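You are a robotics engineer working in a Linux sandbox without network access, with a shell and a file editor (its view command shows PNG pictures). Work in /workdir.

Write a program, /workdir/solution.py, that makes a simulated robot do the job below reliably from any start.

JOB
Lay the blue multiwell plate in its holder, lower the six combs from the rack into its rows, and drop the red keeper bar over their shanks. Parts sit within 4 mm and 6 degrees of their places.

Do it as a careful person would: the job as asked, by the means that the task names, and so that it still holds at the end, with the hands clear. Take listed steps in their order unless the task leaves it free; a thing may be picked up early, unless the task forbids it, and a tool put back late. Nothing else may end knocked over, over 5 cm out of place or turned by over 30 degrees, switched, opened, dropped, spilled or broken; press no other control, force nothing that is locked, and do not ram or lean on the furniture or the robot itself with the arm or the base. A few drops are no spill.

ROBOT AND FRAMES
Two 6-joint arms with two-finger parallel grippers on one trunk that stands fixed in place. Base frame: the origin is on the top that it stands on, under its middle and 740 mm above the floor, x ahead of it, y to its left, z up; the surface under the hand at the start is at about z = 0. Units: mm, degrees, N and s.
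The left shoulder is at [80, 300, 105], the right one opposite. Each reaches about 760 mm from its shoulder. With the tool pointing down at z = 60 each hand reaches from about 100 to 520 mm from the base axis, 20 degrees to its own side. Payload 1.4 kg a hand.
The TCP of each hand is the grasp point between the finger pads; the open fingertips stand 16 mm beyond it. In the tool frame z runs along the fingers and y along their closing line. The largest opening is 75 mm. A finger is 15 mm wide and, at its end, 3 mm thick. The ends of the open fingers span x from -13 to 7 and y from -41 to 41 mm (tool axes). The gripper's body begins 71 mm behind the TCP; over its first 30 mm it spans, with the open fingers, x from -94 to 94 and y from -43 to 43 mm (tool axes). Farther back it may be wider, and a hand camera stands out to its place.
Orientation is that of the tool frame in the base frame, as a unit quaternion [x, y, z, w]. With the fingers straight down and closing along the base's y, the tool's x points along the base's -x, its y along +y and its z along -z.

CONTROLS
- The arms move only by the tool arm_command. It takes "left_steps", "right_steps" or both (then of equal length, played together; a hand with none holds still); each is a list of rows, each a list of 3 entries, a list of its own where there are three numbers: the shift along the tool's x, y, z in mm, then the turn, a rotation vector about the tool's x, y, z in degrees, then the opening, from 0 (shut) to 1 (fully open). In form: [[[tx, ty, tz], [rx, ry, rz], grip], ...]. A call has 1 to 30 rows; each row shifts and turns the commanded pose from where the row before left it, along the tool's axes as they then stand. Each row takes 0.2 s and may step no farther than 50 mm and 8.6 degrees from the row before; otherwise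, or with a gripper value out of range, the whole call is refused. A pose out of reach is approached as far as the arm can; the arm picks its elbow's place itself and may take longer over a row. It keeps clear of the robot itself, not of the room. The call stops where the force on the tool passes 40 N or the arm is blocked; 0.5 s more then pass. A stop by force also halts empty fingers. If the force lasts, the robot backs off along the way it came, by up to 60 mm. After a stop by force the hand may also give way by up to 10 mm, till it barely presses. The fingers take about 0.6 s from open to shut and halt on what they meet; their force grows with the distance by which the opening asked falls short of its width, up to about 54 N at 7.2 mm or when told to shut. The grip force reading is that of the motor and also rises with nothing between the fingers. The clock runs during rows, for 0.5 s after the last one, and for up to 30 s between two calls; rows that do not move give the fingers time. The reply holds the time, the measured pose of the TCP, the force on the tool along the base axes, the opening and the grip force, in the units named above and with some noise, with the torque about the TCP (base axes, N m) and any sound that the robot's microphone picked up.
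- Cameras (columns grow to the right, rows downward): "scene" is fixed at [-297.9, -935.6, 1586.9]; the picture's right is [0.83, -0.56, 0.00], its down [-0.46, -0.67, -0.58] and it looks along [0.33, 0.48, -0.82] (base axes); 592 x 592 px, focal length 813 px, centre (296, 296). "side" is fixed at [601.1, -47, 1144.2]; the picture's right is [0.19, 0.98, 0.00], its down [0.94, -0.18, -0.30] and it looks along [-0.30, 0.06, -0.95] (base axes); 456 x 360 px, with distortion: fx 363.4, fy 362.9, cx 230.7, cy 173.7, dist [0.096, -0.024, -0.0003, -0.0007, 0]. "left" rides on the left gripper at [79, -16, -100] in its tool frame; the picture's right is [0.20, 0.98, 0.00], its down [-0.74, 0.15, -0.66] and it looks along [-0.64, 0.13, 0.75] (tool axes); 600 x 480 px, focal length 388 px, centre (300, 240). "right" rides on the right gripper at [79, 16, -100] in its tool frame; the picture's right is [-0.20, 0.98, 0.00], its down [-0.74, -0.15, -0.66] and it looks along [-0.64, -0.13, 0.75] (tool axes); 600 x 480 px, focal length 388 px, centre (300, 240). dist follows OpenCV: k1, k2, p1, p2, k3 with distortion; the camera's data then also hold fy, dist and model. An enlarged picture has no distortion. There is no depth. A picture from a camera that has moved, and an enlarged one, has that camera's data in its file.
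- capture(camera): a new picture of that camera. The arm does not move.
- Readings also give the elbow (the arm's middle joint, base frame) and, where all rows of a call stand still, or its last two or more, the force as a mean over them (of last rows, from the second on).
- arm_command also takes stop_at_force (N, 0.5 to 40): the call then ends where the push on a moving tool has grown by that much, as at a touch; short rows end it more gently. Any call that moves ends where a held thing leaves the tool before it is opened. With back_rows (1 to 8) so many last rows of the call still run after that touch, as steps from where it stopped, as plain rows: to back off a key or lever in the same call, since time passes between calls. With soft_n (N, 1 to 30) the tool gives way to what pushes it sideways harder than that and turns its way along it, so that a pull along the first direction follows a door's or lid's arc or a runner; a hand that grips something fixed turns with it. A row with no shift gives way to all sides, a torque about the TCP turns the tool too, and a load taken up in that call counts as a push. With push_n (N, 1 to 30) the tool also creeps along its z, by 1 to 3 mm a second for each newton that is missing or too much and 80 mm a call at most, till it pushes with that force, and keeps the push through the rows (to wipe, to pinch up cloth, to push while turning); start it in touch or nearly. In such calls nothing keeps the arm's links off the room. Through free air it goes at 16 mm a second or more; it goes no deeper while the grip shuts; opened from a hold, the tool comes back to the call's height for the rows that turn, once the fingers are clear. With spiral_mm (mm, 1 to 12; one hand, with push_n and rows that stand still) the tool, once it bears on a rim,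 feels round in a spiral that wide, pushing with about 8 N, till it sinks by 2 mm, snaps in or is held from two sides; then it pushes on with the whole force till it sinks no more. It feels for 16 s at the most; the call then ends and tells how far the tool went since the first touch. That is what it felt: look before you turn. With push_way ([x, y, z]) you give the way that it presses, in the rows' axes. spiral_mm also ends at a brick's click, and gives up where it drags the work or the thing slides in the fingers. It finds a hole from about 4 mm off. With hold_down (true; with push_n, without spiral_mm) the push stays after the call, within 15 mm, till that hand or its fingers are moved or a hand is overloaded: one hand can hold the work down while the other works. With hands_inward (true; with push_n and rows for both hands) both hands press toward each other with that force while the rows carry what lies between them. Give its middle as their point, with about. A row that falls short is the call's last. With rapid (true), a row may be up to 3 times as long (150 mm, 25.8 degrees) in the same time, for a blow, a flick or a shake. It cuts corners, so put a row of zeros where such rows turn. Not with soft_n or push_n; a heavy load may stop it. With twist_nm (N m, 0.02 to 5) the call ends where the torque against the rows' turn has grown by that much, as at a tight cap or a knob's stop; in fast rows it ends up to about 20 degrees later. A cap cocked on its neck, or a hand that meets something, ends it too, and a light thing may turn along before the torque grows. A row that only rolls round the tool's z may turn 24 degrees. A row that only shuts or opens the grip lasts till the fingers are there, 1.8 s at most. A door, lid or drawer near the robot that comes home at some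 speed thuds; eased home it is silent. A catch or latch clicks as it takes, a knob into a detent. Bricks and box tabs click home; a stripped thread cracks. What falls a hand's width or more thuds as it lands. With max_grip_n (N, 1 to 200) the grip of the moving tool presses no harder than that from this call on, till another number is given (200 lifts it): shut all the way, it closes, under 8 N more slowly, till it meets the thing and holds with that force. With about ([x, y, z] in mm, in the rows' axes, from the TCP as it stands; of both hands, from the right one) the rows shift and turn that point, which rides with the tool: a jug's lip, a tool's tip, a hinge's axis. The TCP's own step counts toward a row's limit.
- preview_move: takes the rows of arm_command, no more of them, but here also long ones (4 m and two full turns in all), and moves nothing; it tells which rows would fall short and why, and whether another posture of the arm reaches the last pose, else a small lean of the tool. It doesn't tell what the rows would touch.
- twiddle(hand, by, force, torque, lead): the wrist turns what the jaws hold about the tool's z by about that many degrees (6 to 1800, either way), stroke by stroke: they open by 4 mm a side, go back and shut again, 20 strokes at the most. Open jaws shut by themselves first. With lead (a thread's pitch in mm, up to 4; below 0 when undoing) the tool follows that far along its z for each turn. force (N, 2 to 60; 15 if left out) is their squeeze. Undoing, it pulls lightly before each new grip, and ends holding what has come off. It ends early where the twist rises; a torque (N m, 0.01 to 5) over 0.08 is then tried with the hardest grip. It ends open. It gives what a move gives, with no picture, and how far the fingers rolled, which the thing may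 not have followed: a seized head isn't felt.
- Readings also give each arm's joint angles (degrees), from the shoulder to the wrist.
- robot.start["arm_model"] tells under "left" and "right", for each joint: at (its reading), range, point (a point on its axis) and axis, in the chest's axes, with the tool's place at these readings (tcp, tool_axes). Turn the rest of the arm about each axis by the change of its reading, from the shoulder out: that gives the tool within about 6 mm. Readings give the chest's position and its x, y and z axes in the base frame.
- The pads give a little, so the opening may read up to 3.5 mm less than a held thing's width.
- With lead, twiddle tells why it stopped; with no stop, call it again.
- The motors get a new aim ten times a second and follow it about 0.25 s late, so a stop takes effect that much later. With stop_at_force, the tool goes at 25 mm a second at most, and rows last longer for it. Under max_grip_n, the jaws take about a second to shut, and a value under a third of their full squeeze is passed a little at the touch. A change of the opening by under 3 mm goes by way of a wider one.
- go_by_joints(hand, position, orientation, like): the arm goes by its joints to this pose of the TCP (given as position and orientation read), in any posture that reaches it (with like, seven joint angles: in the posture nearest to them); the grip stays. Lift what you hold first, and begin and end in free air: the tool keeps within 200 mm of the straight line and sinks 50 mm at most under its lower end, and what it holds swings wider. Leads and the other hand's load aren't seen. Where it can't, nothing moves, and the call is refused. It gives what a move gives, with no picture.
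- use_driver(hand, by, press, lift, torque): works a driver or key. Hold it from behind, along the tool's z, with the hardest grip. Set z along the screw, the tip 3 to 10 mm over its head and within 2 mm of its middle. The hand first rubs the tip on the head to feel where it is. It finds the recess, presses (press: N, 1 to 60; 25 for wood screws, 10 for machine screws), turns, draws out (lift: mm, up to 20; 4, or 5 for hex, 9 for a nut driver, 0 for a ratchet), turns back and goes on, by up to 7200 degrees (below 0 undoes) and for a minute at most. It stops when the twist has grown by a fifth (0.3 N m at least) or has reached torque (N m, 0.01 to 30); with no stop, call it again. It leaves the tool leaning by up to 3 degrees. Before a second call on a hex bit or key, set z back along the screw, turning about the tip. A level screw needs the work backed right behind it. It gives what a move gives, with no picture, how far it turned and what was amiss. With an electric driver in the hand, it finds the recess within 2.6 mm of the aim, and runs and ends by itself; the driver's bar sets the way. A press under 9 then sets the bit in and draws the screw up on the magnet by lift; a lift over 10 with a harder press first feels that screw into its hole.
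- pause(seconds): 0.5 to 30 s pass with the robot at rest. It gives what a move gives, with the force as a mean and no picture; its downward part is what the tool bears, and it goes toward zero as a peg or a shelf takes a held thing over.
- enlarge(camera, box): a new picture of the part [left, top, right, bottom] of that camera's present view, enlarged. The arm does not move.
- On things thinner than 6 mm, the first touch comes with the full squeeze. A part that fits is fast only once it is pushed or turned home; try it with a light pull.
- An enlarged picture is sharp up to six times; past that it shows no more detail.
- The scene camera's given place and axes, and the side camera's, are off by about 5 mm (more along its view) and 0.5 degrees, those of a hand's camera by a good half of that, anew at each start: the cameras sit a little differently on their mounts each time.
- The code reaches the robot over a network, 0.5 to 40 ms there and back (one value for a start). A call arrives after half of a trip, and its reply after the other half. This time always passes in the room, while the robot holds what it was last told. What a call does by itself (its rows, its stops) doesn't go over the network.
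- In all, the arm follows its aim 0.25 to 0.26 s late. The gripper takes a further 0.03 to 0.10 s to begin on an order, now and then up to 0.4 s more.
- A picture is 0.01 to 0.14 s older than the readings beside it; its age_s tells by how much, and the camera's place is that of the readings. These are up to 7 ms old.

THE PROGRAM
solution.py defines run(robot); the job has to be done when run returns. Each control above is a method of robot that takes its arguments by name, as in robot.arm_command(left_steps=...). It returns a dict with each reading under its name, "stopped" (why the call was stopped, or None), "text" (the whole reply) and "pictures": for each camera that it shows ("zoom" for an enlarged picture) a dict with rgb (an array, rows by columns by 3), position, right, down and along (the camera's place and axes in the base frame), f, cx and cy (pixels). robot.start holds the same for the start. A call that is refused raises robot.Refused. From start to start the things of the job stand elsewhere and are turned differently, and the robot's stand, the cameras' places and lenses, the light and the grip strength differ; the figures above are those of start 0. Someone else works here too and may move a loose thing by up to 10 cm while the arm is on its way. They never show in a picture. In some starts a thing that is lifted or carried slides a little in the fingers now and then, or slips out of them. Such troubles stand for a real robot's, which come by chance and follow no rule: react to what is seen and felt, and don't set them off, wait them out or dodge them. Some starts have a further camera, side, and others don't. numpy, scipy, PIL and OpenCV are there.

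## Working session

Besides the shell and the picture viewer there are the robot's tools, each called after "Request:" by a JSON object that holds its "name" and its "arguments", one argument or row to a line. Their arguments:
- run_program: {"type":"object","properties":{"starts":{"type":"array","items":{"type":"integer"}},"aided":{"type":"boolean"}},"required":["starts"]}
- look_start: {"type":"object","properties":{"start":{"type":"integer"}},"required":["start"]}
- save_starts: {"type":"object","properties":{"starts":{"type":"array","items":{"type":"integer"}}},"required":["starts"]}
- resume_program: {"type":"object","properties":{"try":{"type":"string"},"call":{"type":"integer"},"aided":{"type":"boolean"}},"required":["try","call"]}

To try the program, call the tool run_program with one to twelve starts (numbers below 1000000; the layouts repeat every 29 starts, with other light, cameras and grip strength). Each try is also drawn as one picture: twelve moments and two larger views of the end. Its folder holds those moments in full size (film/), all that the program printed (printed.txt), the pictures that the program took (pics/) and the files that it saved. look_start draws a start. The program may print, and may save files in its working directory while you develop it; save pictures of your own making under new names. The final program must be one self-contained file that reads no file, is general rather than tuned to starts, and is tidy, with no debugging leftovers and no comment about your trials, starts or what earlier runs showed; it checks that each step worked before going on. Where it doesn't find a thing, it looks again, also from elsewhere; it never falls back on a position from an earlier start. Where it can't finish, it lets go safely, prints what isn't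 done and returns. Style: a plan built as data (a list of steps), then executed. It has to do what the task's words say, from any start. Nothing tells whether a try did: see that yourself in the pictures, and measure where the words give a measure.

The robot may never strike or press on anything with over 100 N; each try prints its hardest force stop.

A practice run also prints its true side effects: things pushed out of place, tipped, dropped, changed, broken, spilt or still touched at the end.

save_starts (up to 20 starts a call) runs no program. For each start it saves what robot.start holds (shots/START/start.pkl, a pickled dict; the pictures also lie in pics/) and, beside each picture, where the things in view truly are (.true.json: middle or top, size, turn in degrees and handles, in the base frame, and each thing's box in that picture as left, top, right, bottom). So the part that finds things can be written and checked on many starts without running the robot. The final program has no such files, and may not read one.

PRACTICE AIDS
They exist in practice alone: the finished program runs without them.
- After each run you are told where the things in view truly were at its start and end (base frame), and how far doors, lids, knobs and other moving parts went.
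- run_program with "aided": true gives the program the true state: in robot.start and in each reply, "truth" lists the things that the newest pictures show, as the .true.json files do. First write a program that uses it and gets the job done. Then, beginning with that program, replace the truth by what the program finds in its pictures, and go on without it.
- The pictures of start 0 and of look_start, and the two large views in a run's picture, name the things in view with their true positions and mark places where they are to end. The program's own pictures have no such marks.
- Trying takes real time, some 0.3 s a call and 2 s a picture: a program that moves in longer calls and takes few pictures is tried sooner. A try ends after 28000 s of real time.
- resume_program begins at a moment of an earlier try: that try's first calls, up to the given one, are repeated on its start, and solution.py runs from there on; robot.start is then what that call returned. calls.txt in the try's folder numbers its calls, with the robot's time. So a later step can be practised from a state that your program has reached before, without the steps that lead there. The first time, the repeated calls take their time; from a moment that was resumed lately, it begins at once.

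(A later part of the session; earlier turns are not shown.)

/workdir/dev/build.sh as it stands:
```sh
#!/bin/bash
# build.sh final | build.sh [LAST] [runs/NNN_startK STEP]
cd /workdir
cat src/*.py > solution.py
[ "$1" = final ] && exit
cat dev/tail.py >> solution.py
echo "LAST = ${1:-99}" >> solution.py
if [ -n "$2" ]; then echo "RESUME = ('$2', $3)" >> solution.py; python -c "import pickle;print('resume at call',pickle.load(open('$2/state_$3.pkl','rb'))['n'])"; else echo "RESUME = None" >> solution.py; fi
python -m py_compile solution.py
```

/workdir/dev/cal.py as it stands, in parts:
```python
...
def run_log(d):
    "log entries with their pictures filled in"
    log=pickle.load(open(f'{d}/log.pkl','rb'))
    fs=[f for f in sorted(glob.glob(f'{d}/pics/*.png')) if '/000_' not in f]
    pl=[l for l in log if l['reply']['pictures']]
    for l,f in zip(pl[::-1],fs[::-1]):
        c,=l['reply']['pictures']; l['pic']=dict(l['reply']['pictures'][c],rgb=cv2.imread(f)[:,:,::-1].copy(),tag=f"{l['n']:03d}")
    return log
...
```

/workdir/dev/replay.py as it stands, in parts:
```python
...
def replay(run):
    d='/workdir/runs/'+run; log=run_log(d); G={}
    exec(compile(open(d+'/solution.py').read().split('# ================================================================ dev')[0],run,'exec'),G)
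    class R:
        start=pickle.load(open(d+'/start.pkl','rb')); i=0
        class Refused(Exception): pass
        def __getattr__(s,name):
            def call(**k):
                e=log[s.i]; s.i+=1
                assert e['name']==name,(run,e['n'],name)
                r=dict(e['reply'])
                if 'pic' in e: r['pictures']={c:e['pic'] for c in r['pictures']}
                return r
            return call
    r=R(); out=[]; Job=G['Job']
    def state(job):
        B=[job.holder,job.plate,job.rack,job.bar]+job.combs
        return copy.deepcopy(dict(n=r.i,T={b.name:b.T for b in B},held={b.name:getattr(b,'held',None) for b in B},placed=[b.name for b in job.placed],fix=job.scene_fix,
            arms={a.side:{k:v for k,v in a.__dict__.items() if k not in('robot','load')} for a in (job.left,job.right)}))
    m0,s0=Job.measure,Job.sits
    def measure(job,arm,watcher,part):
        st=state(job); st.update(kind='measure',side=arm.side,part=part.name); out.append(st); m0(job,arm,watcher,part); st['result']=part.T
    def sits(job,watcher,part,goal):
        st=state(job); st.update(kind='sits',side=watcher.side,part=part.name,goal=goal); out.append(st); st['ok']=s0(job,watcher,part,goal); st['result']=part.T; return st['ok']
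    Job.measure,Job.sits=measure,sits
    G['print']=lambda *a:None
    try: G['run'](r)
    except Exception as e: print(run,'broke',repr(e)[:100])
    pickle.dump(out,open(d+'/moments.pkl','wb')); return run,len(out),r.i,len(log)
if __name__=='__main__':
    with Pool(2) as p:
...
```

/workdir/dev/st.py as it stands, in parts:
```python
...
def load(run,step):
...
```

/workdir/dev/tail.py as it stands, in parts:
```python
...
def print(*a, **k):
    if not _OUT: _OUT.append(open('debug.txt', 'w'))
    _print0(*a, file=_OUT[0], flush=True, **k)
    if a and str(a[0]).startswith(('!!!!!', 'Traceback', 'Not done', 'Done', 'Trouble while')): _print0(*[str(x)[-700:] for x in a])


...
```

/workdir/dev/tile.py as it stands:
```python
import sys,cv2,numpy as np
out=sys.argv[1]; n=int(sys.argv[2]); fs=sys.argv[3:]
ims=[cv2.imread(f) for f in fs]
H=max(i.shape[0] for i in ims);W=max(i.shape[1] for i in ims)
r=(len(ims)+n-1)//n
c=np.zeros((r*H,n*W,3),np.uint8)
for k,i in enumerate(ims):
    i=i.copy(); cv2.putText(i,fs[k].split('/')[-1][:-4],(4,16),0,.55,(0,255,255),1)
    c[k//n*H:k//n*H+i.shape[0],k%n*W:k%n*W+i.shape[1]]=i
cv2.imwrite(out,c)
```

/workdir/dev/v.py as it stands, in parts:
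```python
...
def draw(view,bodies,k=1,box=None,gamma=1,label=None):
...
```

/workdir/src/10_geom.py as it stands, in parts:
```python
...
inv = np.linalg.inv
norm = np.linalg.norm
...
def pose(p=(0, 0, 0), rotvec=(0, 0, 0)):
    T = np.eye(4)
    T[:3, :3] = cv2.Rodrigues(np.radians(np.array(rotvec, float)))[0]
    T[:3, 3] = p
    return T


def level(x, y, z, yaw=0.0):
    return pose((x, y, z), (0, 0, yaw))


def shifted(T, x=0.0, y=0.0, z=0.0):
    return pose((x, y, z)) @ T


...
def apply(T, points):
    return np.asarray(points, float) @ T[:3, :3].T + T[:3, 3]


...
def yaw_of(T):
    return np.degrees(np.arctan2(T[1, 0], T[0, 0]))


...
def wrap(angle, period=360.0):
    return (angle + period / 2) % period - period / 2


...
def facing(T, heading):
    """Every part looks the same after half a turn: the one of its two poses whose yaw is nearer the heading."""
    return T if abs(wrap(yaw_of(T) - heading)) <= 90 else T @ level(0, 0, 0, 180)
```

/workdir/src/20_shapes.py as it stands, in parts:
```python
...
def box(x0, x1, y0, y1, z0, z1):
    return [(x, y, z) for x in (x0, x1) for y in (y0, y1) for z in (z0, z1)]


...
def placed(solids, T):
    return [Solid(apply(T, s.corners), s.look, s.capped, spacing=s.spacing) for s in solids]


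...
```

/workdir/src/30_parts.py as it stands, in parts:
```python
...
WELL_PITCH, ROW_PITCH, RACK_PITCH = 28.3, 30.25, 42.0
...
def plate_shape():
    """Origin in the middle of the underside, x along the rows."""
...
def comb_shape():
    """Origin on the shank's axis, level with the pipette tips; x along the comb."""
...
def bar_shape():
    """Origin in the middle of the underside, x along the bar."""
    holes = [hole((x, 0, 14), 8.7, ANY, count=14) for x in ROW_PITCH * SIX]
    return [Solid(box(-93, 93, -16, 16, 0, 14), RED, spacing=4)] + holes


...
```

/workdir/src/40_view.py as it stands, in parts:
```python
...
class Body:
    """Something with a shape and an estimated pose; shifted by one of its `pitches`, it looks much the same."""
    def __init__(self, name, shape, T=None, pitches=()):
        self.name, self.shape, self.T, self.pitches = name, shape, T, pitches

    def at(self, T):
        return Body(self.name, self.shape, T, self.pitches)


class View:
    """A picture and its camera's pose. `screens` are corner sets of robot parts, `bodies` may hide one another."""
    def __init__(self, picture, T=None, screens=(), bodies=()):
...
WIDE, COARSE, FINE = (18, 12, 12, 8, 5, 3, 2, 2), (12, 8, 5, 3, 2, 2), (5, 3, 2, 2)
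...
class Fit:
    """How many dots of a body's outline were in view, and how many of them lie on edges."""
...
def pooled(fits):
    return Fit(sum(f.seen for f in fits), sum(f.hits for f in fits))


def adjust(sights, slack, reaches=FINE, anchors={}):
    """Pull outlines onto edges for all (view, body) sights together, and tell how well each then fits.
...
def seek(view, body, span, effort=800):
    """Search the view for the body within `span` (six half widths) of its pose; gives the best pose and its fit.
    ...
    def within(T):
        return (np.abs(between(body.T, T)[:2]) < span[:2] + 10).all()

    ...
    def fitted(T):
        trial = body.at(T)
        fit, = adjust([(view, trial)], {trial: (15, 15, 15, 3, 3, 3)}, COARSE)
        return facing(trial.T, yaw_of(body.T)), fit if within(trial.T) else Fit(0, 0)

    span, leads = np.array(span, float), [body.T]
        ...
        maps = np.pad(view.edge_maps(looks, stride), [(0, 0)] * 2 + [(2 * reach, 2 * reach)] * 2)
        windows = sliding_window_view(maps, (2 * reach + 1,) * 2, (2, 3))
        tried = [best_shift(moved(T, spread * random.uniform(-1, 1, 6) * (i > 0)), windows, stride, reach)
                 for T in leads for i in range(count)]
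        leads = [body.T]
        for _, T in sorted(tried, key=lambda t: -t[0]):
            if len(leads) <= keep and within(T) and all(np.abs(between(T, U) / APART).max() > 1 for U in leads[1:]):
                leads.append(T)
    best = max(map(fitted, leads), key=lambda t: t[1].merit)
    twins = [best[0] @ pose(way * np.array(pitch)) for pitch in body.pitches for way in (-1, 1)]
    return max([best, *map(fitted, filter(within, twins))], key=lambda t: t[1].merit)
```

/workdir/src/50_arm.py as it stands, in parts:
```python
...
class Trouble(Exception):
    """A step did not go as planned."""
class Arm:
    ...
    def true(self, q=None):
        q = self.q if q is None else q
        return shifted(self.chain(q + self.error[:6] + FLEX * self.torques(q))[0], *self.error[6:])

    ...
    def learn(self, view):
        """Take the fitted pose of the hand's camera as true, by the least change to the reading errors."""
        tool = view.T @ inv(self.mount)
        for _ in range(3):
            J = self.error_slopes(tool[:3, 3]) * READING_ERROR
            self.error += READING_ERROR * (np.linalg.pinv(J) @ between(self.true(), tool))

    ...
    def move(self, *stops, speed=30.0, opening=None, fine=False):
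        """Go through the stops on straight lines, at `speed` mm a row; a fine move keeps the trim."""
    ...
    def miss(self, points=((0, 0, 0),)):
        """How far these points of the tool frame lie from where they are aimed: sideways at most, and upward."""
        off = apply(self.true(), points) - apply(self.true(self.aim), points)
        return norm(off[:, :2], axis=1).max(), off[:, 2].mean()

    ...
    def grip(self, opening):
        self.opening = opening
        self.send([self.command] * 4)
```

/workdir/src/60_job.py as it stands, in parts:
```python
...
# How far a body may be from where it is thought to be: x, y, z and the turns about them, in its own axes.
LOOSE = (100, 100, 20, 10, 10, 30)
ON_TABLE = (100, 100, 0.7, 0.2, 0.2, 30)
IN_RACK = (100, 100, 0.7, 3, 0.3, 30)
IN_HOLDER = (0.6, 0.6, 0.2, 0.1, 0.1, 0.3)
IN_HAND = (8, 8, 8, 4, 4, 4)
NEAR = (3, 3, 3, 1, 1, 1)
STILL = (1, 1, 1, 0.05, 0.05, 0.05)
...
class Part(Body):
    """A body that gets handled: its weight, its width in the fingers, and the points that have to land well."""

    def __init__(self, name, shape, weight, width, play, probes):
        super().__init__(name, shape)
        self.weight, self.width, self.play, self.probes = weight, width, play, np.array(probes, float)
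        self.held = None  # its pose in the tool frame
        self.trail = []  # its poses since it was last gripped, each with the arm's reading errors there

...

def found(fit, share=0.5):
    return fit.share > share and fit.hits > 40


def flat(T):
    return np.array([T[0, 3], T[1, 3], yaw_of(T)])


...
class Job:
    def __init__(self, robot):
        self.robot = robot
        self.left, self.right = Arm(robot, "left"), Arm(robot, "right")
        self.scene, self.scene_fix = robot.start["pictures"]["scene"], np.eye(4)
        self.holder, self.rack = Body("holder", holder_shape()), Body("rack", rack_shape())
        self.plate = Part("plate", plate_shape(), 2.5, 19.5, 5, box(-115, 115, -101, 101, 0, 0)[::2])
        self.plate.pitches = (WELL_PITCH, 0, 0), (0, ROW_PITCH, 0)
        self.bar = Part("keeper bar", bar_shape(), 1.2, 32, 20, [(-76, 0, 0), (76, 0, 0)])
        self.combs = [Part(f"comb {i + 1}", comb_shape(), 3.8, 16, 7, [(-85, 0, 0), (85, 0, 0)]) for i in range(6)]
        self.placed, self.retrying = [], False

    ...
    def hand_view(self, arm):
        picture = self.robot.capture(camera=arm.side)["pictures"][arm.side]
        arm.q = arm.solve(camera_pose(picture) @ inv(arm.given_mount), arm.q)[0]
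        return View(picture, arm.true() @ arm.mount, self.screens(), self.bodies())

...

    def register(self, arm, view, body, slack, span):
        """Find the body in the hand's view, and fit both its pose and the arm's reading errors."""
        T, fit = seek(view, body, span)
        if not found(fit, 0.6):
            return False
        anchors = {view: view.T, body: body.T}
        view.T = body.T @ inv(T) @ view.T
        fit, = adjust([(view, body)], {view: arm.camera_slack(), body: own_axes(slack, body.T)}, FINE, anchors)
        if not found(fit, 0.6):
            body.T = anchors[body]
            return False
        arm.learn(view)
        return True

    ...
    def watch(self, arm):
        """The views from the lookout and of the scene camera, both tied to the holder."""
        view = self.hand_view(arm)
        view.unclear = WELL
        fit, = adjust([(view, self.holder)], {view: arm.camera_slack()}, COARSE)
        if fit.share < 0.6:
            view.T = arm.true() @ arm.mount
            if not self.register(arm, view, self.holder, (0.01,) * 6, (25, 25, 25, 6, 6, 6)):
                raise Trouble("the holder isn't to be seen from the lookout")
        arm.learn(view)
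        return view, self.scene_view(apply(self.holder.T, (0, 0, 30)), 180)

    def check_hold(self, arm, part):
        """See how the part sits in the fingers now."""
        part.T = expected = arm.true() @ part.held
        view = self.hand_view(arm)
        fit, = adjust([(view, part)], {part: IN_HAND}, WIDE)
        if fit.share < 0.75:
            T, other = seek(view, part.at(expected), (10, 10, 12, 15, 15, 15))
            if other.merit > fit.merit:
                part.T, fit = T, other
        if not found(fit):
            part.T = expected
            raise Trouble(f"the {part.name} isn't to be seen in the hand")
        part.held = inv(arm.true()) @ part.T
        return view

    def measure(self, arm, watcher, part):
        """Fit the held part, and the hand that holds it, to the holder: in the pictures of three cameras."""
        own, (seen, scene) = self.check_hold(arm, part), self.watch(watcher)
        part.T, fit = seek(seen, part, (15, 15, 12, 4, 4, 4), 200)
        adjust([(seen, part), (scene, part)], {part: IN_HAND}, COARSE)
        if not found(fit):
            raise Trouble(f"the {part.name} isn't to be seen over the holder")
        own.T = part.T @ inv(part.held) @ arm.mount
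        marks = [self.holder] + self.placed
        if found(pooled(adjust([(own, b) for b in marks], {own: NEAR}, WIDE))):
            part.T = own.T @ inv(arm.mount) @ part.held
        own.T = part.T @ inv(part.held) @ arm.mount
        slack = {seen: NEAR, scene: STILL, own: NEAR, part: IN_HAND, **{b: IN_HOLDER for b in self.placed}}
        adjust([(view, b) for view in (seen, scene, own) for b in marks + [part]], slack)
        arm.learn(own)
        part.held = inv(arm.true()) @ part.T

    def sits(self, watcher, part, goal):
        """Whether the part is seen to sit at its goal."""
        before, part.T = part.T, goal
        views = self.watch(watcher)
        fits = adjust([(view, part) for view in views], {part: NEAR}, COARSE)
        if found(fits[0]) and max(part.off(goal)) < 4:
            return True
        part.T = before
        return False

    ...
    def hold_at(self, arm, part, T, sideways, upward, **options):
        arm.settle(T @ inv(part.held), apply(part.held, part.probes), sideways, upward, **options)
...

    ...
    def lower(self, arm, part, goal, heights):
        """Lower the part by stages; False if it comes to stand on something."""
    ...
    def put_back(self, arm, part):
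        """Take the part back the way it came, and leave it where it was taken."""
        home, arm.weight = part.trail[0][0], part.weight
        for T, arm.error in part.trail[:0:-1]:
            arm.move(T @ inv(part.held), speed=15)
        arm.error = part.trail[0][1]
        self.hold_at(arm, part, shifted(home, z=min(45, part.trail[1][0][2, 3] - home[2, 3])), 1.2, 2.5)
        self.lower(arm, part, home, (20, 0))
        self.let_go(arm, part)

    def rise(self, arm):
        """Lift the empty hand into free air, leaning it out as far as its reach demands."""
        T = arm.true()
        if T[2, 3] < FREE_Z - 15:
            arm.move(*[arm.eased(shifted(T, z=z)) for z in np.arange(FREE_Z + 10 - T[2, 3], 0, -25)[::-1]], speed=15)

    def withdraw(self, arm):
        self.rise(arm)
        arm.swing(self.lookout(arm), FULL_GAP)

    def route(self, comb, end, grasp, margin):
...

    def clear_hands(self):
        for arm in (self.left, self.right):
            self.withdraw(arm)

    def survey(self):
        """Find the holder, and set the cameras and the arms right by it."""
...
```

```bash
cd /workdir && cp -r src v/src016 && python - <<'EOF'
p='src/60_job.py'; s=open(p).read()
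def rep(a,b):
    global s
    assert s.count(a)==1,(s.count(a),a); s=s.replace(a,b)
rep("LOOSE = (100, 100, 20, 10, 10, 30)\n","")
rep("IN_HAND = (8, 8, 8, 4, 4, 4)\n","")
rep('''def found(fit, share=0.5):''','''def grip_slack(tool, T):
    """The covariance of a pose between the fingers: it is loose along the pads and about its own z."""
    axes = np.array([1.2 * tool[:3, 1], 3 * T[:3, 2], 0.8 * np.cross(tool[:3, 1], T[:3, 2])])
    J = np.vstack([np.c_[(tool[:3, :3] * (3, 0.7, 3)).T, np.zeros((3, 3))],
                   np.c_[np.radians(np.cross(axes, T[:3, 3] - tool[:3, 3])), axes]])
    return J.T @ J


def found(fit, share=0.5):''')
a=s.index('    def check_hold('); b=s.index('    def sits(')
s=s[:a]+'''    def check_hold(self, arm, part):
        """See how the part sits in the fingers now: it may have slid down and twisted."""
        view, tool, tried = self.hand_view(arm), arm.true(), []
        for drop, twist in product((0, 5, 10, 15), (0, -6, 6)):
            trial = part.at(tool @ part.held @ level(0, 0, -drop, twist))
            fit, = adjust([(view, trial)], {trial: grip_slack(tool, trial.T)}, WIDE)
            tried.append((fit.share - 0.03 * bool(tried), trial.T))
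            if fit.share > 0.78:
                break
        share, T = max(tried, key=lambda t: t[0])
        if share < 0.4:
            raise Trouble(f"the {part.name} isn't to be seen in the hand")
        part.T, part.held = T, inv(tool) @ T
        return view

    def measure(self, arm, watcher, part):
        """Fit the held part, and the hand that holds it, to the holder: in the pictures of three cameras."""
        own, (seen, scene) = self.check_hold(arm, part), self.watch(watcher)
        for span, effort in (((15, 15, 12, 4, 4, 4), 200), ((30, 30, 20, 10, 10, 10), 2000)):
            sought, fit = seek(seen, part, span, effort)
            if found(fit, 0.6):
                break
        if not found(fit):
            raise Trouble(f"the {part.name} isn't to be seen over the holder")
        marks, tried = [self.holder] + self.placed, []
        sights = [(view, part) for view in (seen, scene, own)] + [(own, b) for b in marks]
        ray = sought[:3, 3] - seen.T[:3, 3]
        for part.T in [part.T] + [shifted(sought, *ray / norm(ray) * depth) for depth in (0, -8, 8)]:
            own.T = part.T @ inv(part.held) @ arm.mount
            fit = pooled(adjust(sights, {part: NEAR, own: NEAR}, COARSE))
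            tried.append((fit.merit, part.T, own.T))
        _, part.T, own.T = max(tried, key=lambda t: t[0])
        slack = {seen: NEAR, scene: STILL, own: NEAR, part: NEAR, **{b: IN_HOLDER for b in self.placed}}
        adjust([(view, b) for view in (seen, scene, own) for b in marks + [part]], slack)
        arm.learn(own)
        part.held = inv(arm.true()) @ part.T

'''+s[b:]
rep('''    def register(self, arm, view, body, slack, span):''','''    def register(self, arm, view, body, slack, span, share=0.6):''')
rep('''        if not found(fit, 0.6):
            return False
''','''        if not found(fit, share):
            return False
''')
rep('''        if not found(fit, 0.6):
            body.T = anchors[body]''','''        if not found(fit, share):
            body.T = anchors[body]''')
rep("(0.01,) * 6, (25, 25, 25, 6, 6, 6)):","(0.01,) * 6, (25, 25, 25, 6, 6, 6), 0.45):")
rep('''        self.hold_at(arm, part, shifted(home, z=min(45, part.trail[1][0][2, 3] - home[2, 3])), 1.2, 2.5)
        self.lower(arm, part, home, (20, 0))
''','''        height = min(45, part.trail[1][0][2, 3] - home[2, 3])
        for x, y in ((0, 0), (0, 4), (0, -4), (4, 0), (-4, 0)):
            self.hold_at(arm, part, home @ pose((x, y, height)), 1.2, 2.5, tries=3)
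            if self.lower(arm, part, home @ pose((x, y, 0)), (height / 2, 0)):
                break
''')
rep('''::-1]], speed=15)

    def withdraw''','''::-1]], speed=15)
            if arm.miss()[1] < -20:
                arm.move(T, speed=10)
                raise Trouble(f"the {arm.side} hand is caught on something")

    def withdraw''')
rep('''    def clear_hands(self):
        for arm in (self.left, self.right):
''','''    def clear_hands(self):
        for arm in (self.left, self.right):
            if arm.gap < arm.opening - 1:  # open fingers that are wedged between two things would lift them
                arm.grip(arm.gap - 6)
''')
open(p,'w').write(s)
p='src/10_geom.py'; s=open(p).read(); s='from itertools import product\n\n'+s; open(p,'w').write(s)
EOF
cd dev; cat > ev.py <<'EOF'
"score the current measure() on the saved moments"
from cal import *
import sys,copy,collections
from multiprocessing import Pool
np.set_printoptions(suppress=True,precision=1,linewidth=200)
ZC={'c':73,'p':9.5,'k':7}
def restore(d,log,st):
    class R:
        start=pickle.load(open(d+'/start.pkl','rb')); i=st['n']
        def __getattr__(s,name):
            def call(**k):
                e=log[s.i]; s.i+=1; assert e['name']==name
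                return dict(e['reply'],pictures={c:e['pic'] for c in e['reply']['pictures']})
            return call
    if d not in JOBS: JOBS.clear(); JOBS[d]=Job(R())
    job=JOBS[d]; job.robot=R(); st=copy.deepcopy(st)
    B={b.name:b for b in [job.holder,job.plate,job.rack,job.bar]+job.combs}
    for n,b in B.items(): b.T=st['T'][n]; b.held=st['held'][n]
    job.placed=[B[n] for n in st['placed']]; job.scene_fix=st['fix']
    for a in (job.left,job.right): a.__dict__.update(st['arms'][a.side])
    arm=getattr(job,st['side']); return job,arm,(job.left if arm is job.right else job.right),B[st['part']]
JOBS={}
def err(T,name,ts):
    c=apply(T,(0,0,ZC[name[0]])); t=min((t for t in ts if name.split()[0] in t['name'] and 'case' not in t['name']),key=lambda t:norm(c-t['centre']))
    return np.r_[c-t['centre'],wrap(yaw_of(T)-t['yaw']+90*(name[0]=='k'),180)]
def one(d):
    log=run_log(d); out=[]; prev=None
    for st in pickle.load(open(d+'/moments.pkl','rb')):
        if st['kind']!='measure' or 'result' not in st: prev=None; continue
        ts=[t for e in log[st['n']:st['n']+3] for t in e['reply'].get('truth') or []]
        job,arm,w,part=restore(d,log,st); t0=time.time()
        try: job.measure(arm,w,part); new=err(part.T,part.name,ts)
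        except Trouble as e: new=np.full(4,99.); print(d,st['n'],e)
        out.append((d[14:],st['n'],part.name,int(prev==part.name),err(st['result'],part.name,ts),new,time.time()-t0)); prev=part.name
    if len(out)<10: return []
    off=np.median([o[4] for o in out if o[2][0]=='c' and o[3]],0)*(1,1,1,0)
    return [(*o[:4],o[4]-off,o[5]-off,o[6]) for o in out]
def report(R):
    E=collections.defaultdict(list)
    for r in R: E[r[2],r[3]].append(r)
    for k in sorted(E):
        print(k,len(E[k]),*[f"| {nm} rms {np.sqrt((a**2).mean(0))} max {np.abs(a).max(0)}" for nm,a in (('old',np.array([r[4] for r in E[k]])),('new',np.array([r[5] for r in E[k]])))])
    print('time',np.mean([r[6] for r in R]))
    for r in R:
        if np.abs(r[5][:3]).max()>(2.5 if r[3] else 4): print(*r[:6])
if __name__=='__main__':
    ds=[os.path.dirname(f) for f in sorted(glob.glob('/workdir/runs/*/moments.pkl')) if len(sys.argv)<2 or any(a in f for a in sys.argv[1:])]
    with Pool(2) as p: R=sum(p.map(one,ds,1),[])
    pickle.dump(R,open('/workdir/v/ev.pkl','wb')); report(R)
EOF
time OMP_NUM_THREADS=1 python ev.py
```

```text
Still running in the background as job /tmp/bash_jobs.1000/4e65d89bba3f (pid 6361).
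```

```bash
cat /tmp/bash_jobs.1000/4e65d89bba3f/stdout /tmp/bash_jobs.1000/4e65d89bba3f/stderr
```

```text
('comb 1', 0) 20 | old rms [0.4 0.5 0.3 0.5] max [0.9 1.2 0.6 1. ] | new rms [0.4 0.5 0.3 0.5] max [1.2 1.1 0.6 1. ]
('comb 1', 1) 52 | old rms [1.6 1.3 0.4 0.5] max [8.2 6.  1.6 1.8] | new rms [0.3 0.5 0.3 0.4] max [0.8 1.7 0.7 1.1]
('comb 2', 0) 20 | old rms [0.3 0.3 0.3 0.5] max [0.8 0.5 0.6 1.1] | new rms [0.3 0.3 0.3 0.5] max [0.8 0.6 0.6 1.1]
('comb 2', 1) 36 | old rms [0.3 0.6 0.3 0.5] max [0.7 1.1 0.6 1.1] | new rms [0.3 0.6 0.3 0.4] max [0.7 1.1 0.6 1.1]
('comb 3', 0) 20 | old rms [0.4 0.3 0.4 0.5] max [0.7 0.8 0.7 1. ] | new rms [0.3 0.3 0.3 0.5] max [0.6 0.8 0.6 1.1]
('comb 3', 1) 36 | old rms [0.4 0.3 0.3 0.4] max [0.8 0.8 0.7 0.9] | new rms [0.4 0.3 0.3 0.4] max [0.8 0.8 0.6 0.9]
('comb 4', 0) 20 | old rms [0.4 0.5 0.3 0.4] max [0.9 1.  0.5 1. ] | new rms [0.4 0.5 0.3 0.4] max [0.9 1.  0.5 1. ]
('comb 4', 1) 38 | old rms [0.3 0.4 0.4 0.5] max [0.7 0.9 0.8 1. ] | new rms [0.3 0.4 0.4 0.5] max [0.8 0.9 0.8 0.9]
('comb 5', 0) 20 | old rms [0.7 1.8 0.7 0.5] max [2.4 7.1 2.9 1. ] | new rms [0.3 0.7 0.3 0.5] max [0.8 1.5 0.8 0.8]
('comb 5', 1) 44 | old rms [0.3 0.5 0.3 0.5] max [0.7 1.3 0.9 1.3] | new rms [0.3 0.5 0.3 0.5] max [1.  1.3 0.9 1.4]
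('comb 6', 0) 20 | old rms [0.6 0.9 0.6 0.5] max [1.3 2.2 1.8 0.9] | new rms [0.5 0.8 0.4 0.4] max [1.  1.4 0.8 0.9]
('comb 6', 1) 39 | old rms [0.3 0.7 0.3 0.5] max [0.9 1.5 0.7 1.2] | new rms [0.3 0.7 0.3 0.5] max [0.9 1.5 0.7 1.1]
('keeper bar', 0) 20 | old rms [2.  1.9 0.9 0.6] max [8.  7.4 3.  1.4] | new rms [6.8 0.5 0.5 0.4] max [30.2  1.2  1.1  0.9]
('keeper bar', 1) 26 | old rms [2.  1.9 0.9 0.8] max [8.8 9.  3.3 2.8] | new rms [0.5 0.4 0.5 0.5] max [1.  1.  0.9 1.3]
('plate', 0) 20 | old rms [0.5 0.5 0.6 0.5] max [0.8 0.9 1.3 0.9] | new rms [0.4 0.5 0.6 0.5] max [0.8 0.9 1.3 0.9]
('plate', 1) 28 | old rms [1.9 0.8 1.9 0.5] max [10.   3.5  9.7  1.6] | new rms [0.5 0.5 0.6 0.4] max [0.9 1.  1.5 1.1]
time 2.837799726747999
015_start15 287 keeper bar 0 [-8.   7.4  3.  -1.4] [-30.2  -0.9   0.3   0.2]

real	11m23.394s
user	22m9.464s
sys	0m10.335s
```

```bash
cd /workdir/dev && cat > t2.py <<'EOF'
from ev import *
d='/workdir/runs/015_start15'; log=run_log(d)
st=[s for s in pickle.load(open(d+'/moments.pkl','rb')) if s['n']==287][0]
job,arm,w,part=restore(d,log,st)
ts=[t for e in log[st['n']:st['n']+3] for t in e['reply'].get('truth') or []]
own,(seen,scene)=job.check_hold(arm,part),job.watch(w)
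print('expected',err(part.T,part.name,ts),flat(part.T))
for span, effort in (((15, 15, 12, 4, 4, 4), 200), ((30, 30, 20, 10, 10, 10), 2000)):
    T,f=seek(seen,part,span,effort); print(f.hits,f.share,err(T,part.name,ts))
job,arm,w,part=restore(d,log,st); job.measure(arm,w,part); print(err(part.T,part.name,ts))
ims=[draw(v,[part]+job.placed[1:]) for v in (own,seen,scene)]
cv2.imwrite('/workdir/v/a.jpg',np.hstack([i[:480] for i in ims]))
EOF
python t2.py; grep -A25 "fit 288_right" ../runs/015_start15/debug.txt | cut -c1-150 | head -14
```

```text
expected [-20.9  -3.9  -0.    0.4] [314.  -26.9   1.4]
88 0.9072164948453608 [ 1.5  4.2  2.3 -1.5]
120 0.916030534351145 [13.6 -6.9 -2.1  1. ]
[-21.9  -2.2  -0.1   0.2]
   fit 288_right: keeper bar 106/0.75 | cam 
      keeper bar [314.0 -26.9 168.9 | 0.2 0.8 1.4] truth off [-20.9  -3.9  -0.1] yaw 0.4 tilt 1
   fit 289_left: holder 176/0.76 | cam [-0.1  0.1 -2.8  0.2  0.   0.2]
      left error [ 0.1 -0.5  0.8 -0.4  2.9  1.1  2.1 -6.1]
   seek keeper bar in 289_left: 86/0.90 [334.7 -17.2 171.8 | 3.5 1.4 -0.6] off [20.7  9.7  2.8  3.3  0.5 -2.1] 0.4s
   fit 289_left: keeper bar 86/0.89 | cam 
   fit 290_zoom: keeper bar 9/0.12 | cam 
      keeper bar [335.0 -16.9 171.9 | 3.4 1.4 -0.8] truth off [0.1 5.6 2.9] yaw -1.8 tilt 1
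   fit 288_right: holder 3/0.07, plate 0/0.00, comb 1 20/0.19, comb 2 17/0.16, comb 3 18/0.18, comb 4 4/0.11, comb 5 0/0.00, comb 6 0/0.00 | cam [-3.7
   fit 289_left: holder 173/0.74, plate 94/0.87, comb 1 76/0.52, comb 2 87/0.55, comb 3 87/0.53, comb 4 73/0.45, comb 5 70/0.45, comb 6 265/0.83, keep
   fit 290_zoom: holder 121/0.67, plate 44/0.79, comb 1 123/0.75, comb 2 134/0.76, comb 3 139/0.77, comb 4 143/0.73, comb 5 85/0.83, comb 6 33/0.60, k
   fit 288_right: holder 4/0.09, plate 0/0.00, comb 1 19/0.18, comb 2 22/0.20, comb 3 11/0.12, comb 4 6/0.20, comb 5 0/0.00, comb 6 0/0.00, keeper bar
      keeper bar [335.0 -16.5 171.6 | 3.4 1.4 -0.4] truth off [0.2 6.1 2.6] yaw -1.4 tilt 1
      plate [315.8 -23.4 76.1 | 0.3 -0.1 -89.6] truth off [ 7.7 -1.4 -0.4] yaw 0.4 tilt 0
```

View /workdir/v/a.jpg

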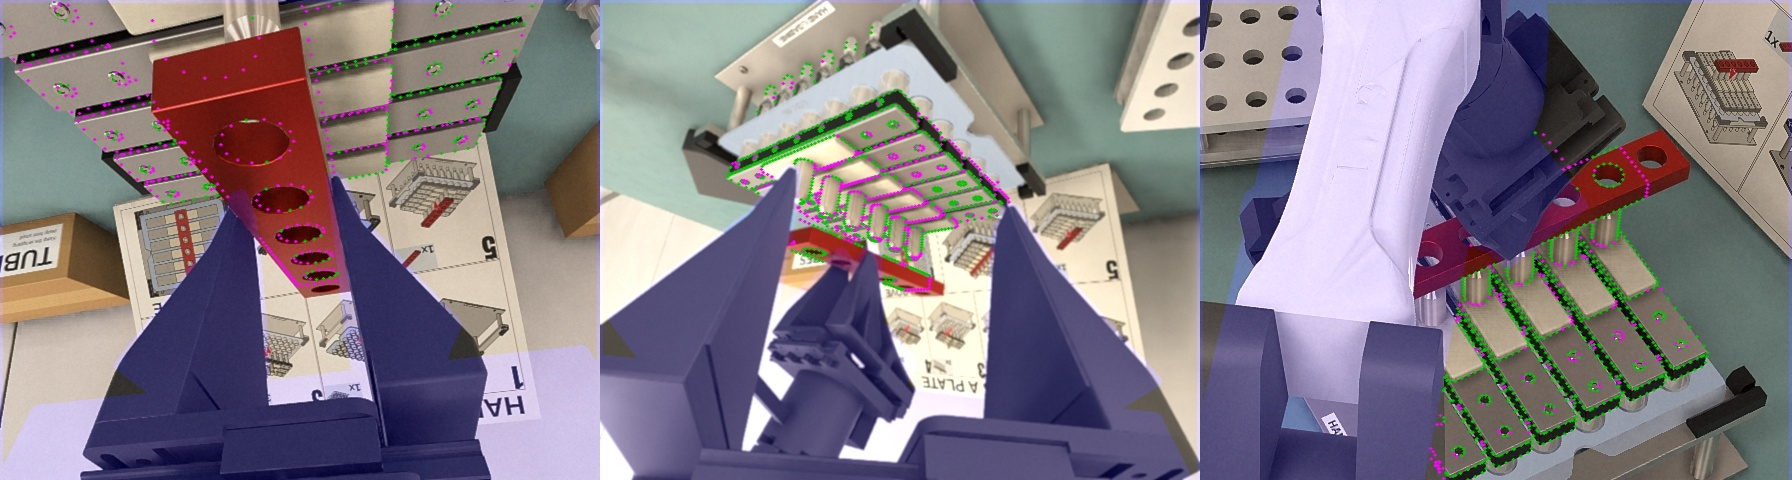

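```bash
cd /workdir; awk '/step 9/{p=1} p' runs/015_start15/debug.txt | grep -E "keeper bar (in|\[)|fit .*: keeper|!!!" | cut -c1-150 | head -40; echo; grep -h "seek keeper bar" runs/01[456]*/debug.txt | awk '{print $5,$6}' | grep zoom | awk '{print $2}' | tr '\n' ' '
```

```text
   seek keeper bar in 272_zoom: 122/0.61 [264.2 -456.5 6.4 | 0.2 1.1 0.5] off [-85.8  13.5   6.4   0.4   1.   20.5] 1.7s
   seek keeper bar in 275_right: 127/0.91 [288.3 -459.1 -0.7 | 0.9 0.7 0.3] off [22.3 -3.3 -0.7  0.9  0.7 -0.2] 0.6s
   fit 275_right: keeper bar 129/0.93 | cam [25.5 -6.1  0.7  0.7  0.2 -0. ]
      keeper bar [290.9 -460.2 0.0 | 0.0 0.0 0.5] truth off [-26.1  -4.2   0. ] yaw 0.5 tilt 0
   seek keeper bar in 279_right: 141/0.90 [291.6 -459.1 -0.5 | -0.9 -0.3 0.7] off [ 0.8  1.1 -0.5 -0.9 -0.3  0.2] 0.3s
   fit 279_right: keeper bar 141/0.90 | cam [-0.8  4.6 -0.1 -0.1 -0.  -0.1]
      keeper bar [290.1 -455.8 -0.0 | -0.0 0.0 0.5] truth off [-26.9   0.2  -0. ] yaw 0.5 tilt 0
   fit 285_right: keeper bar 106/0.75 | cam 
      keeper bar [289.1 -457.0 103.2 | -0.2 0.8 0.3] truth off [-24.8   0.   -1.8] yaw 0.3 tilt 1
   fit 288_right: keeper bar 106/0.75 | cam 
      keeper bar [314.0 -26.9 168.9 | 0.2 0.8 1.4] truth off [-20.9  -3.9  -0.1] yaw 0.4 tilt 1
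   seek keeper bar in 289_left: 86/0.90 [334.7 -17.2 171.8 | 3.5 1.4 -0.6] off [20.7  9.7  2.8  3.3  0.5 -2.1] 0.4s
   fit 289_left: keeper bar 86/0.89 | cam 
   fit 290_zoom: keeper bar 9/0.12 | cam 
      keeper bar [335.0 -16.9 171.9 | 3.4 1.4 -0.8] truth off [0.1 5.6 2.9] yaw -1.8 tilt 1
      keeper bar [335.0 -16.5 171.6 | 3.4 1.4 -0.4] truth off [0.2 6.1 2.6] yaw -1.4 tilt 1
   fit 294_right: keeper bar 108/0.77 | cam 
      keeper bar [316.5 -22.8 159.4 | 0.1 0.2 1.2] truth off [-0.5  6.2  2.4] yaw -1.8 tilt 3
   seek keeper bar in 295_left: 102/0.89 [322.4 -29.4 158.5 | -2.1 -0.3 2.5] off [ 5.9 -6.6 -0.9 -2.2 -0.6  1.3] 0.7s
   fit 295_left: keeper bar 101/0.88 | cam 
   fit 296_zoom: keeper bar 84/0.93 | cam 
      keeper bar [324.5 -31.4 157.7 | -2.5 -0.5 2.7] truth off [ 7.4 -2.1  0.7] yaw -0.3 tilt 3
      keeper bar [324.7 -31.0 157.1 | -2.6 -0.4 2.5] truth off [ 7.6 -1.7  0.1] yaw -0.5 tilt 3
   fit 299_right: keeper bar 107/0.76 | cam 
      keeper bar [318.6 -23.2 159.2 | -0.8 -0.1 0.9] truth off [ 8.6 -1.1 -0.8] yaw -0.1 tilt 1
   seek keeper bar in 300_left: 104/0.93 [312.6 -20.1 161.6 | 0.1 0.2 0.5] off [-6.1  3.   2.4  0.9  0.3 -0.4] 0.4s
   fit 300_left: keeper bar 104/0.90 | cam 
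   fit 301_zoom: keeper bar 68/0.92 | cam 
      keeper bar [317.4 -24.1 159.7 | -0.0 -0.1 1.0] truth off [ 7.4 -2.1 -0.3] yaw -0.0 tilt 1
      keeper bar [317.7 -23.8 159.6 | -0.2 0.2 0.9] truth off [ 7.8 -1.8 -0.4] yaw -0.1 tilt 1
   fit 305_left: keeper bar 76/0.74 | cam 
   fit 306_zoom: keeper bar 51/0.82 | cam 
      keeper bar [316.7 -22.9 119.8 | 0.0 -0.3 1.0] truth off [ 7.6 -1.9 -0.2] yaw -0.0 tilt 0
   fit 309_left: keeper bar 98/0.77 | cam 
   fit 310_zoom: keeper bar 70/0.80 | cam 
      keeper bar [316.7 -22.8 119.7 | 0.3 -0.3 1.0] truth off [ 7.6 -1.8 -0.3] yaw -0.0 tilt 0

200/1.00 199/0.99 200/1.00 200/1.00 199/0.99 188/0.94 190/0.95 191/0.95 200/1.00 199/0.99 199/0.99 194/0.97 200/1.00 122/0.61 196/0.98 200/1.00 57/0.33 199/0.99 193/0.96 68/0.34 200/1.00 56/0.38 198/0.99 192/0.96 186/0.93 200/1.00 194/0.97 200/1.00 200/1.00 199/0.99 
```

```bash
cd /workdir; L=$(grep "seek keeper bar" runs/01[456]*/debug.txt | grep zoom | awk '{split($7,a,"/"); if (a[2]<0.7) print $1,$6}' | sed 's/debug.txt: /o_/; s/:$/_sk.jpg/'); echo $L; grep -h "seek keeper bar" runs/01[456]*/debug.txt | grep -A1 -E "zoom: [0-9]+/0.3" | cut -c1-130; python dev/tile.py v/a.jpg 3 $L runs/015_start15/o_275_right.jpg runs/015_start15/o_279_right.jpg; python -c "
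import cv2; i=cv2.imread('v/a.jpg'); cv2.imwrite('v/a.jpg',cv2.resize(i,None,fx=.75,fy=.75,interpolation=cv2.INTER_AREA))"
```

```text
runs/015_start15/o_272_zoom_sk.jpg runs/015_start19/o_276_zoom_sk.jpg runs/015_start8/o_289_zoom_sk.jpg runs/016_start19/o_270_zoom_sk.jpg
   seek keeper bar in 276_zoom: 57/0.33 [527.6 -408.8 31.2 | 2.0 -2.2 -90.2] off [177.6  61.2  31.2  -0.7  -3.1 -70.2] 3.2s
   seek keeper bar in 278_right: 196/0.98 [328.9 -519.7 -5.0 | -1.8 -0.6 -22.2] off [-21.1 -49.7  -5.   -1.9   0.   -2.2] 1.9s
--
   seek keeper bar in 289_zoom: 68/0.34 [475.5 -273.4 -25.7 | 0.6 2.0 -44.2] off [125.5 196.6 -25.7   1.6   1.4 -24.2] 1.5s
   seek keeper bar in 291_right: 200/1.00 [448.1 -484.6 -5.4 | 1.2 0.9 48.0] off [ 98.1 -14.6  -5.4   1.    1.2  68. ] 2.1s
--
   seek keeper bar in 270_zoom: 56/0.38 [548.1 -451.9 11.5 | 0.9 1.4 -86.3] off [198.1  18.1  11.5   1.7   0.1 -66.3] 3.9s
   seek keeper bar in 272_right: 197/0.98 [327.5 -520.5 -5.1 | -1.8 -0.8 -22.5] off [-22.5 -50.5  -5.1  -2.   -0.   -2.5] 2.4s
```

View /workdir/v/a.jpg

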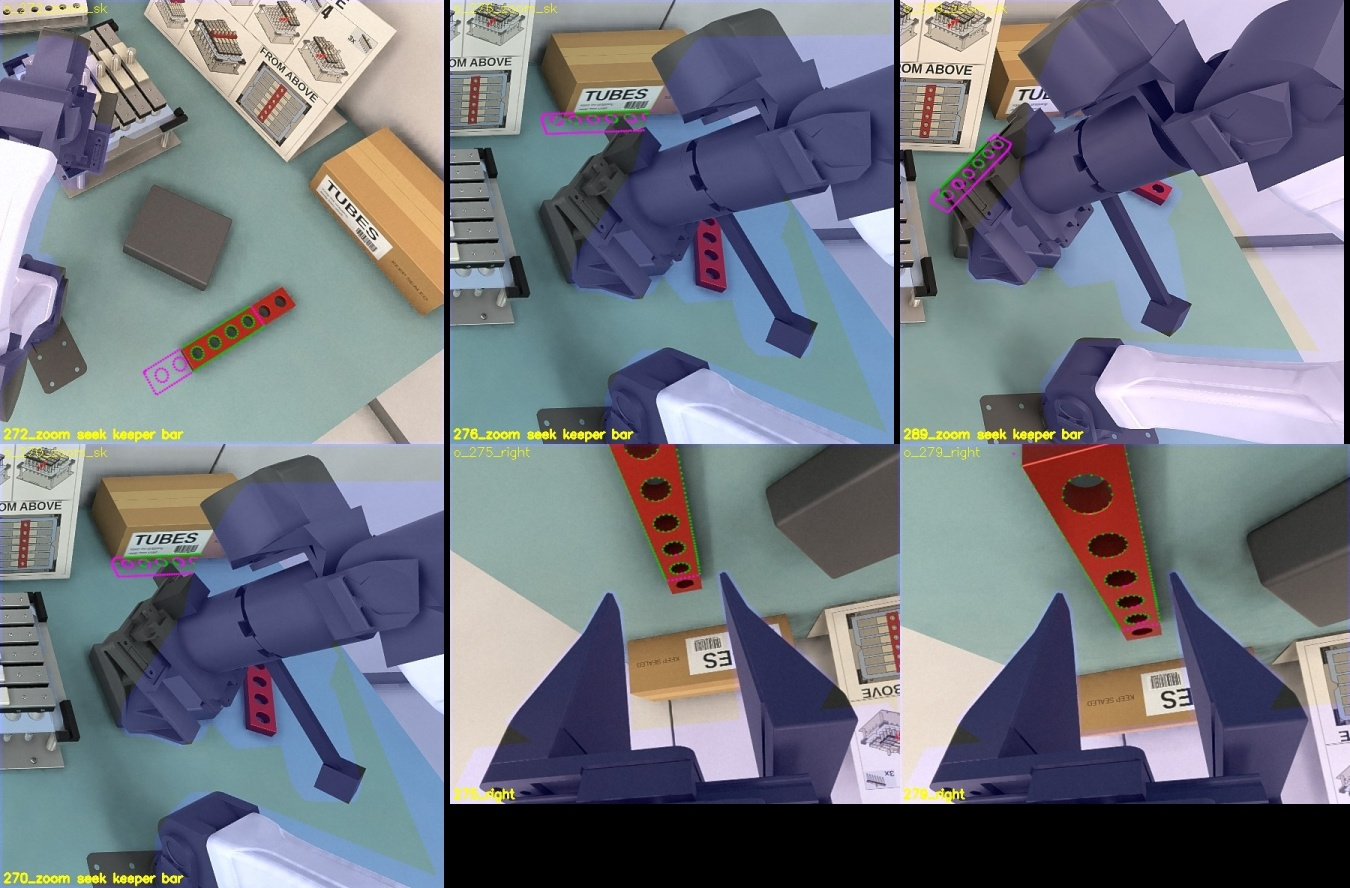

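```bash
cd /workdir && python - <<'EOF'
p='src/40_view.py'; s=open(p).read()
def rep(a,b):
    global s
    assert s.count(a)==1,(s.count(a),a); s=s.replace(a,b)
rep("        return facing(trial.T, yaw_of(body.T)), fit if within(trial.T) else Fit(0, 0)\n","        return facing(trial.T, yaw_of(body.T)), fit\n")
a=s.index("    best = max(map(fitted, leads)")
s=s[:a]+'''    best, rivals = (body.T, Fit(0, 0)), [t for t in map(fitted, leads) if within(t[0])]
    while any(fit.merit > 1.03 * best[1].merit and fit.share > best[1].share for _, fit in rivals):
        best = max((t for t in rivals if t[1].share > best[1].share), key=lambda t: t[1].merit)
        rivals = [fitted(best[0] @ pose(way * np.array(pitch))) for pitch in body.pitches for way in (-1, 1)]
    return best


'''
open(p,'w').write(s)
p='src/60_job.py'; s=open(p).read()
rep('''    def __init__(self, name, shape, weight, width, play, probes):
        super().__init__(name, shape)
''','''    def __init__(self, name, shape, pitches, weight, width, play, probes):
        super().__init__(name, shape, pitches=pitches)
''')
a=s.index('        self.plate = Part('); b=s.index('        self.placed, self.retrying')
s=s[:a]+'''        self.plate = Part("plate", plate_shape(), [(WELL_PITCH, 0, 0), (0, ROW_PITCH, 0)],
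                          weight=2.5, width=19.5, play=5, probes=box(-115, 115, -101, 101, 0, 0)[::2])
        self.bar = Part("keeper bar", bar_shape(), [(ROW_PITCH, 0, 0)],
                        weight=1.2, width=32, play=20, probes=[(-76, 0, 0), (76, 0, 0)])
        self.combs = [Part(f"comb {i + 1}", comb_shape(), [(WELL_PITCH, 0, 0)],
                           weight=3.8, width=16, play=7, probes=[(-85, 0, 0), (85, 0, 0)]) for i in range(6)]
'''+s[b:]
open(p,'w').write(s)
EOF
tail -c 300 src/40_view.py | cat -A | tail -5; cd dev; cat > t2.py <<'EOF'
from ev import *
d='/workdir/runs/015_start15'; log=run_log(d)
bar=Body('bar',bar_shape(),level(350,-470,0,-20),[(ROW_PITCH,0,0)])
T,f=seek(View(log[271]['pic']),bar,(190,190,0,0,0,90),1000); print(flat(T),f.hits,f.share)
st=pickle.load(open(d+'/state_2.pkl','rb'))
for n in (274,278):
    v=View(log[n]['pic']); 
    T,f=seek(v,bar.at(level(266,-456,0,0)),(18,18,12,4,4,6)); print(flat(T),f.hits,f.share)
EOF
python t2.py; OMP_NUM_THREADS=1 python dry.py 3 | cut -c1-110 | grep -c ok; cd ..; dev/build.sh
```

```text
        best = max((t for t in rivals if t[1].share > best[1].share), key=lambda t: t[1].merit)$
        rivals = [fitted(best[0] @ pose(way * np.array(pitch))) for pitch in body.pitches for way in (-1, 1)]$
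    return best$
$
$
[ 314.7 -452.9    0.5] 193 0.965
[ 317.3 -455.     1.2] 167 0.9940476190476191
[ 318.3 -456.     1.4] 184 0.983957219251337
18
```

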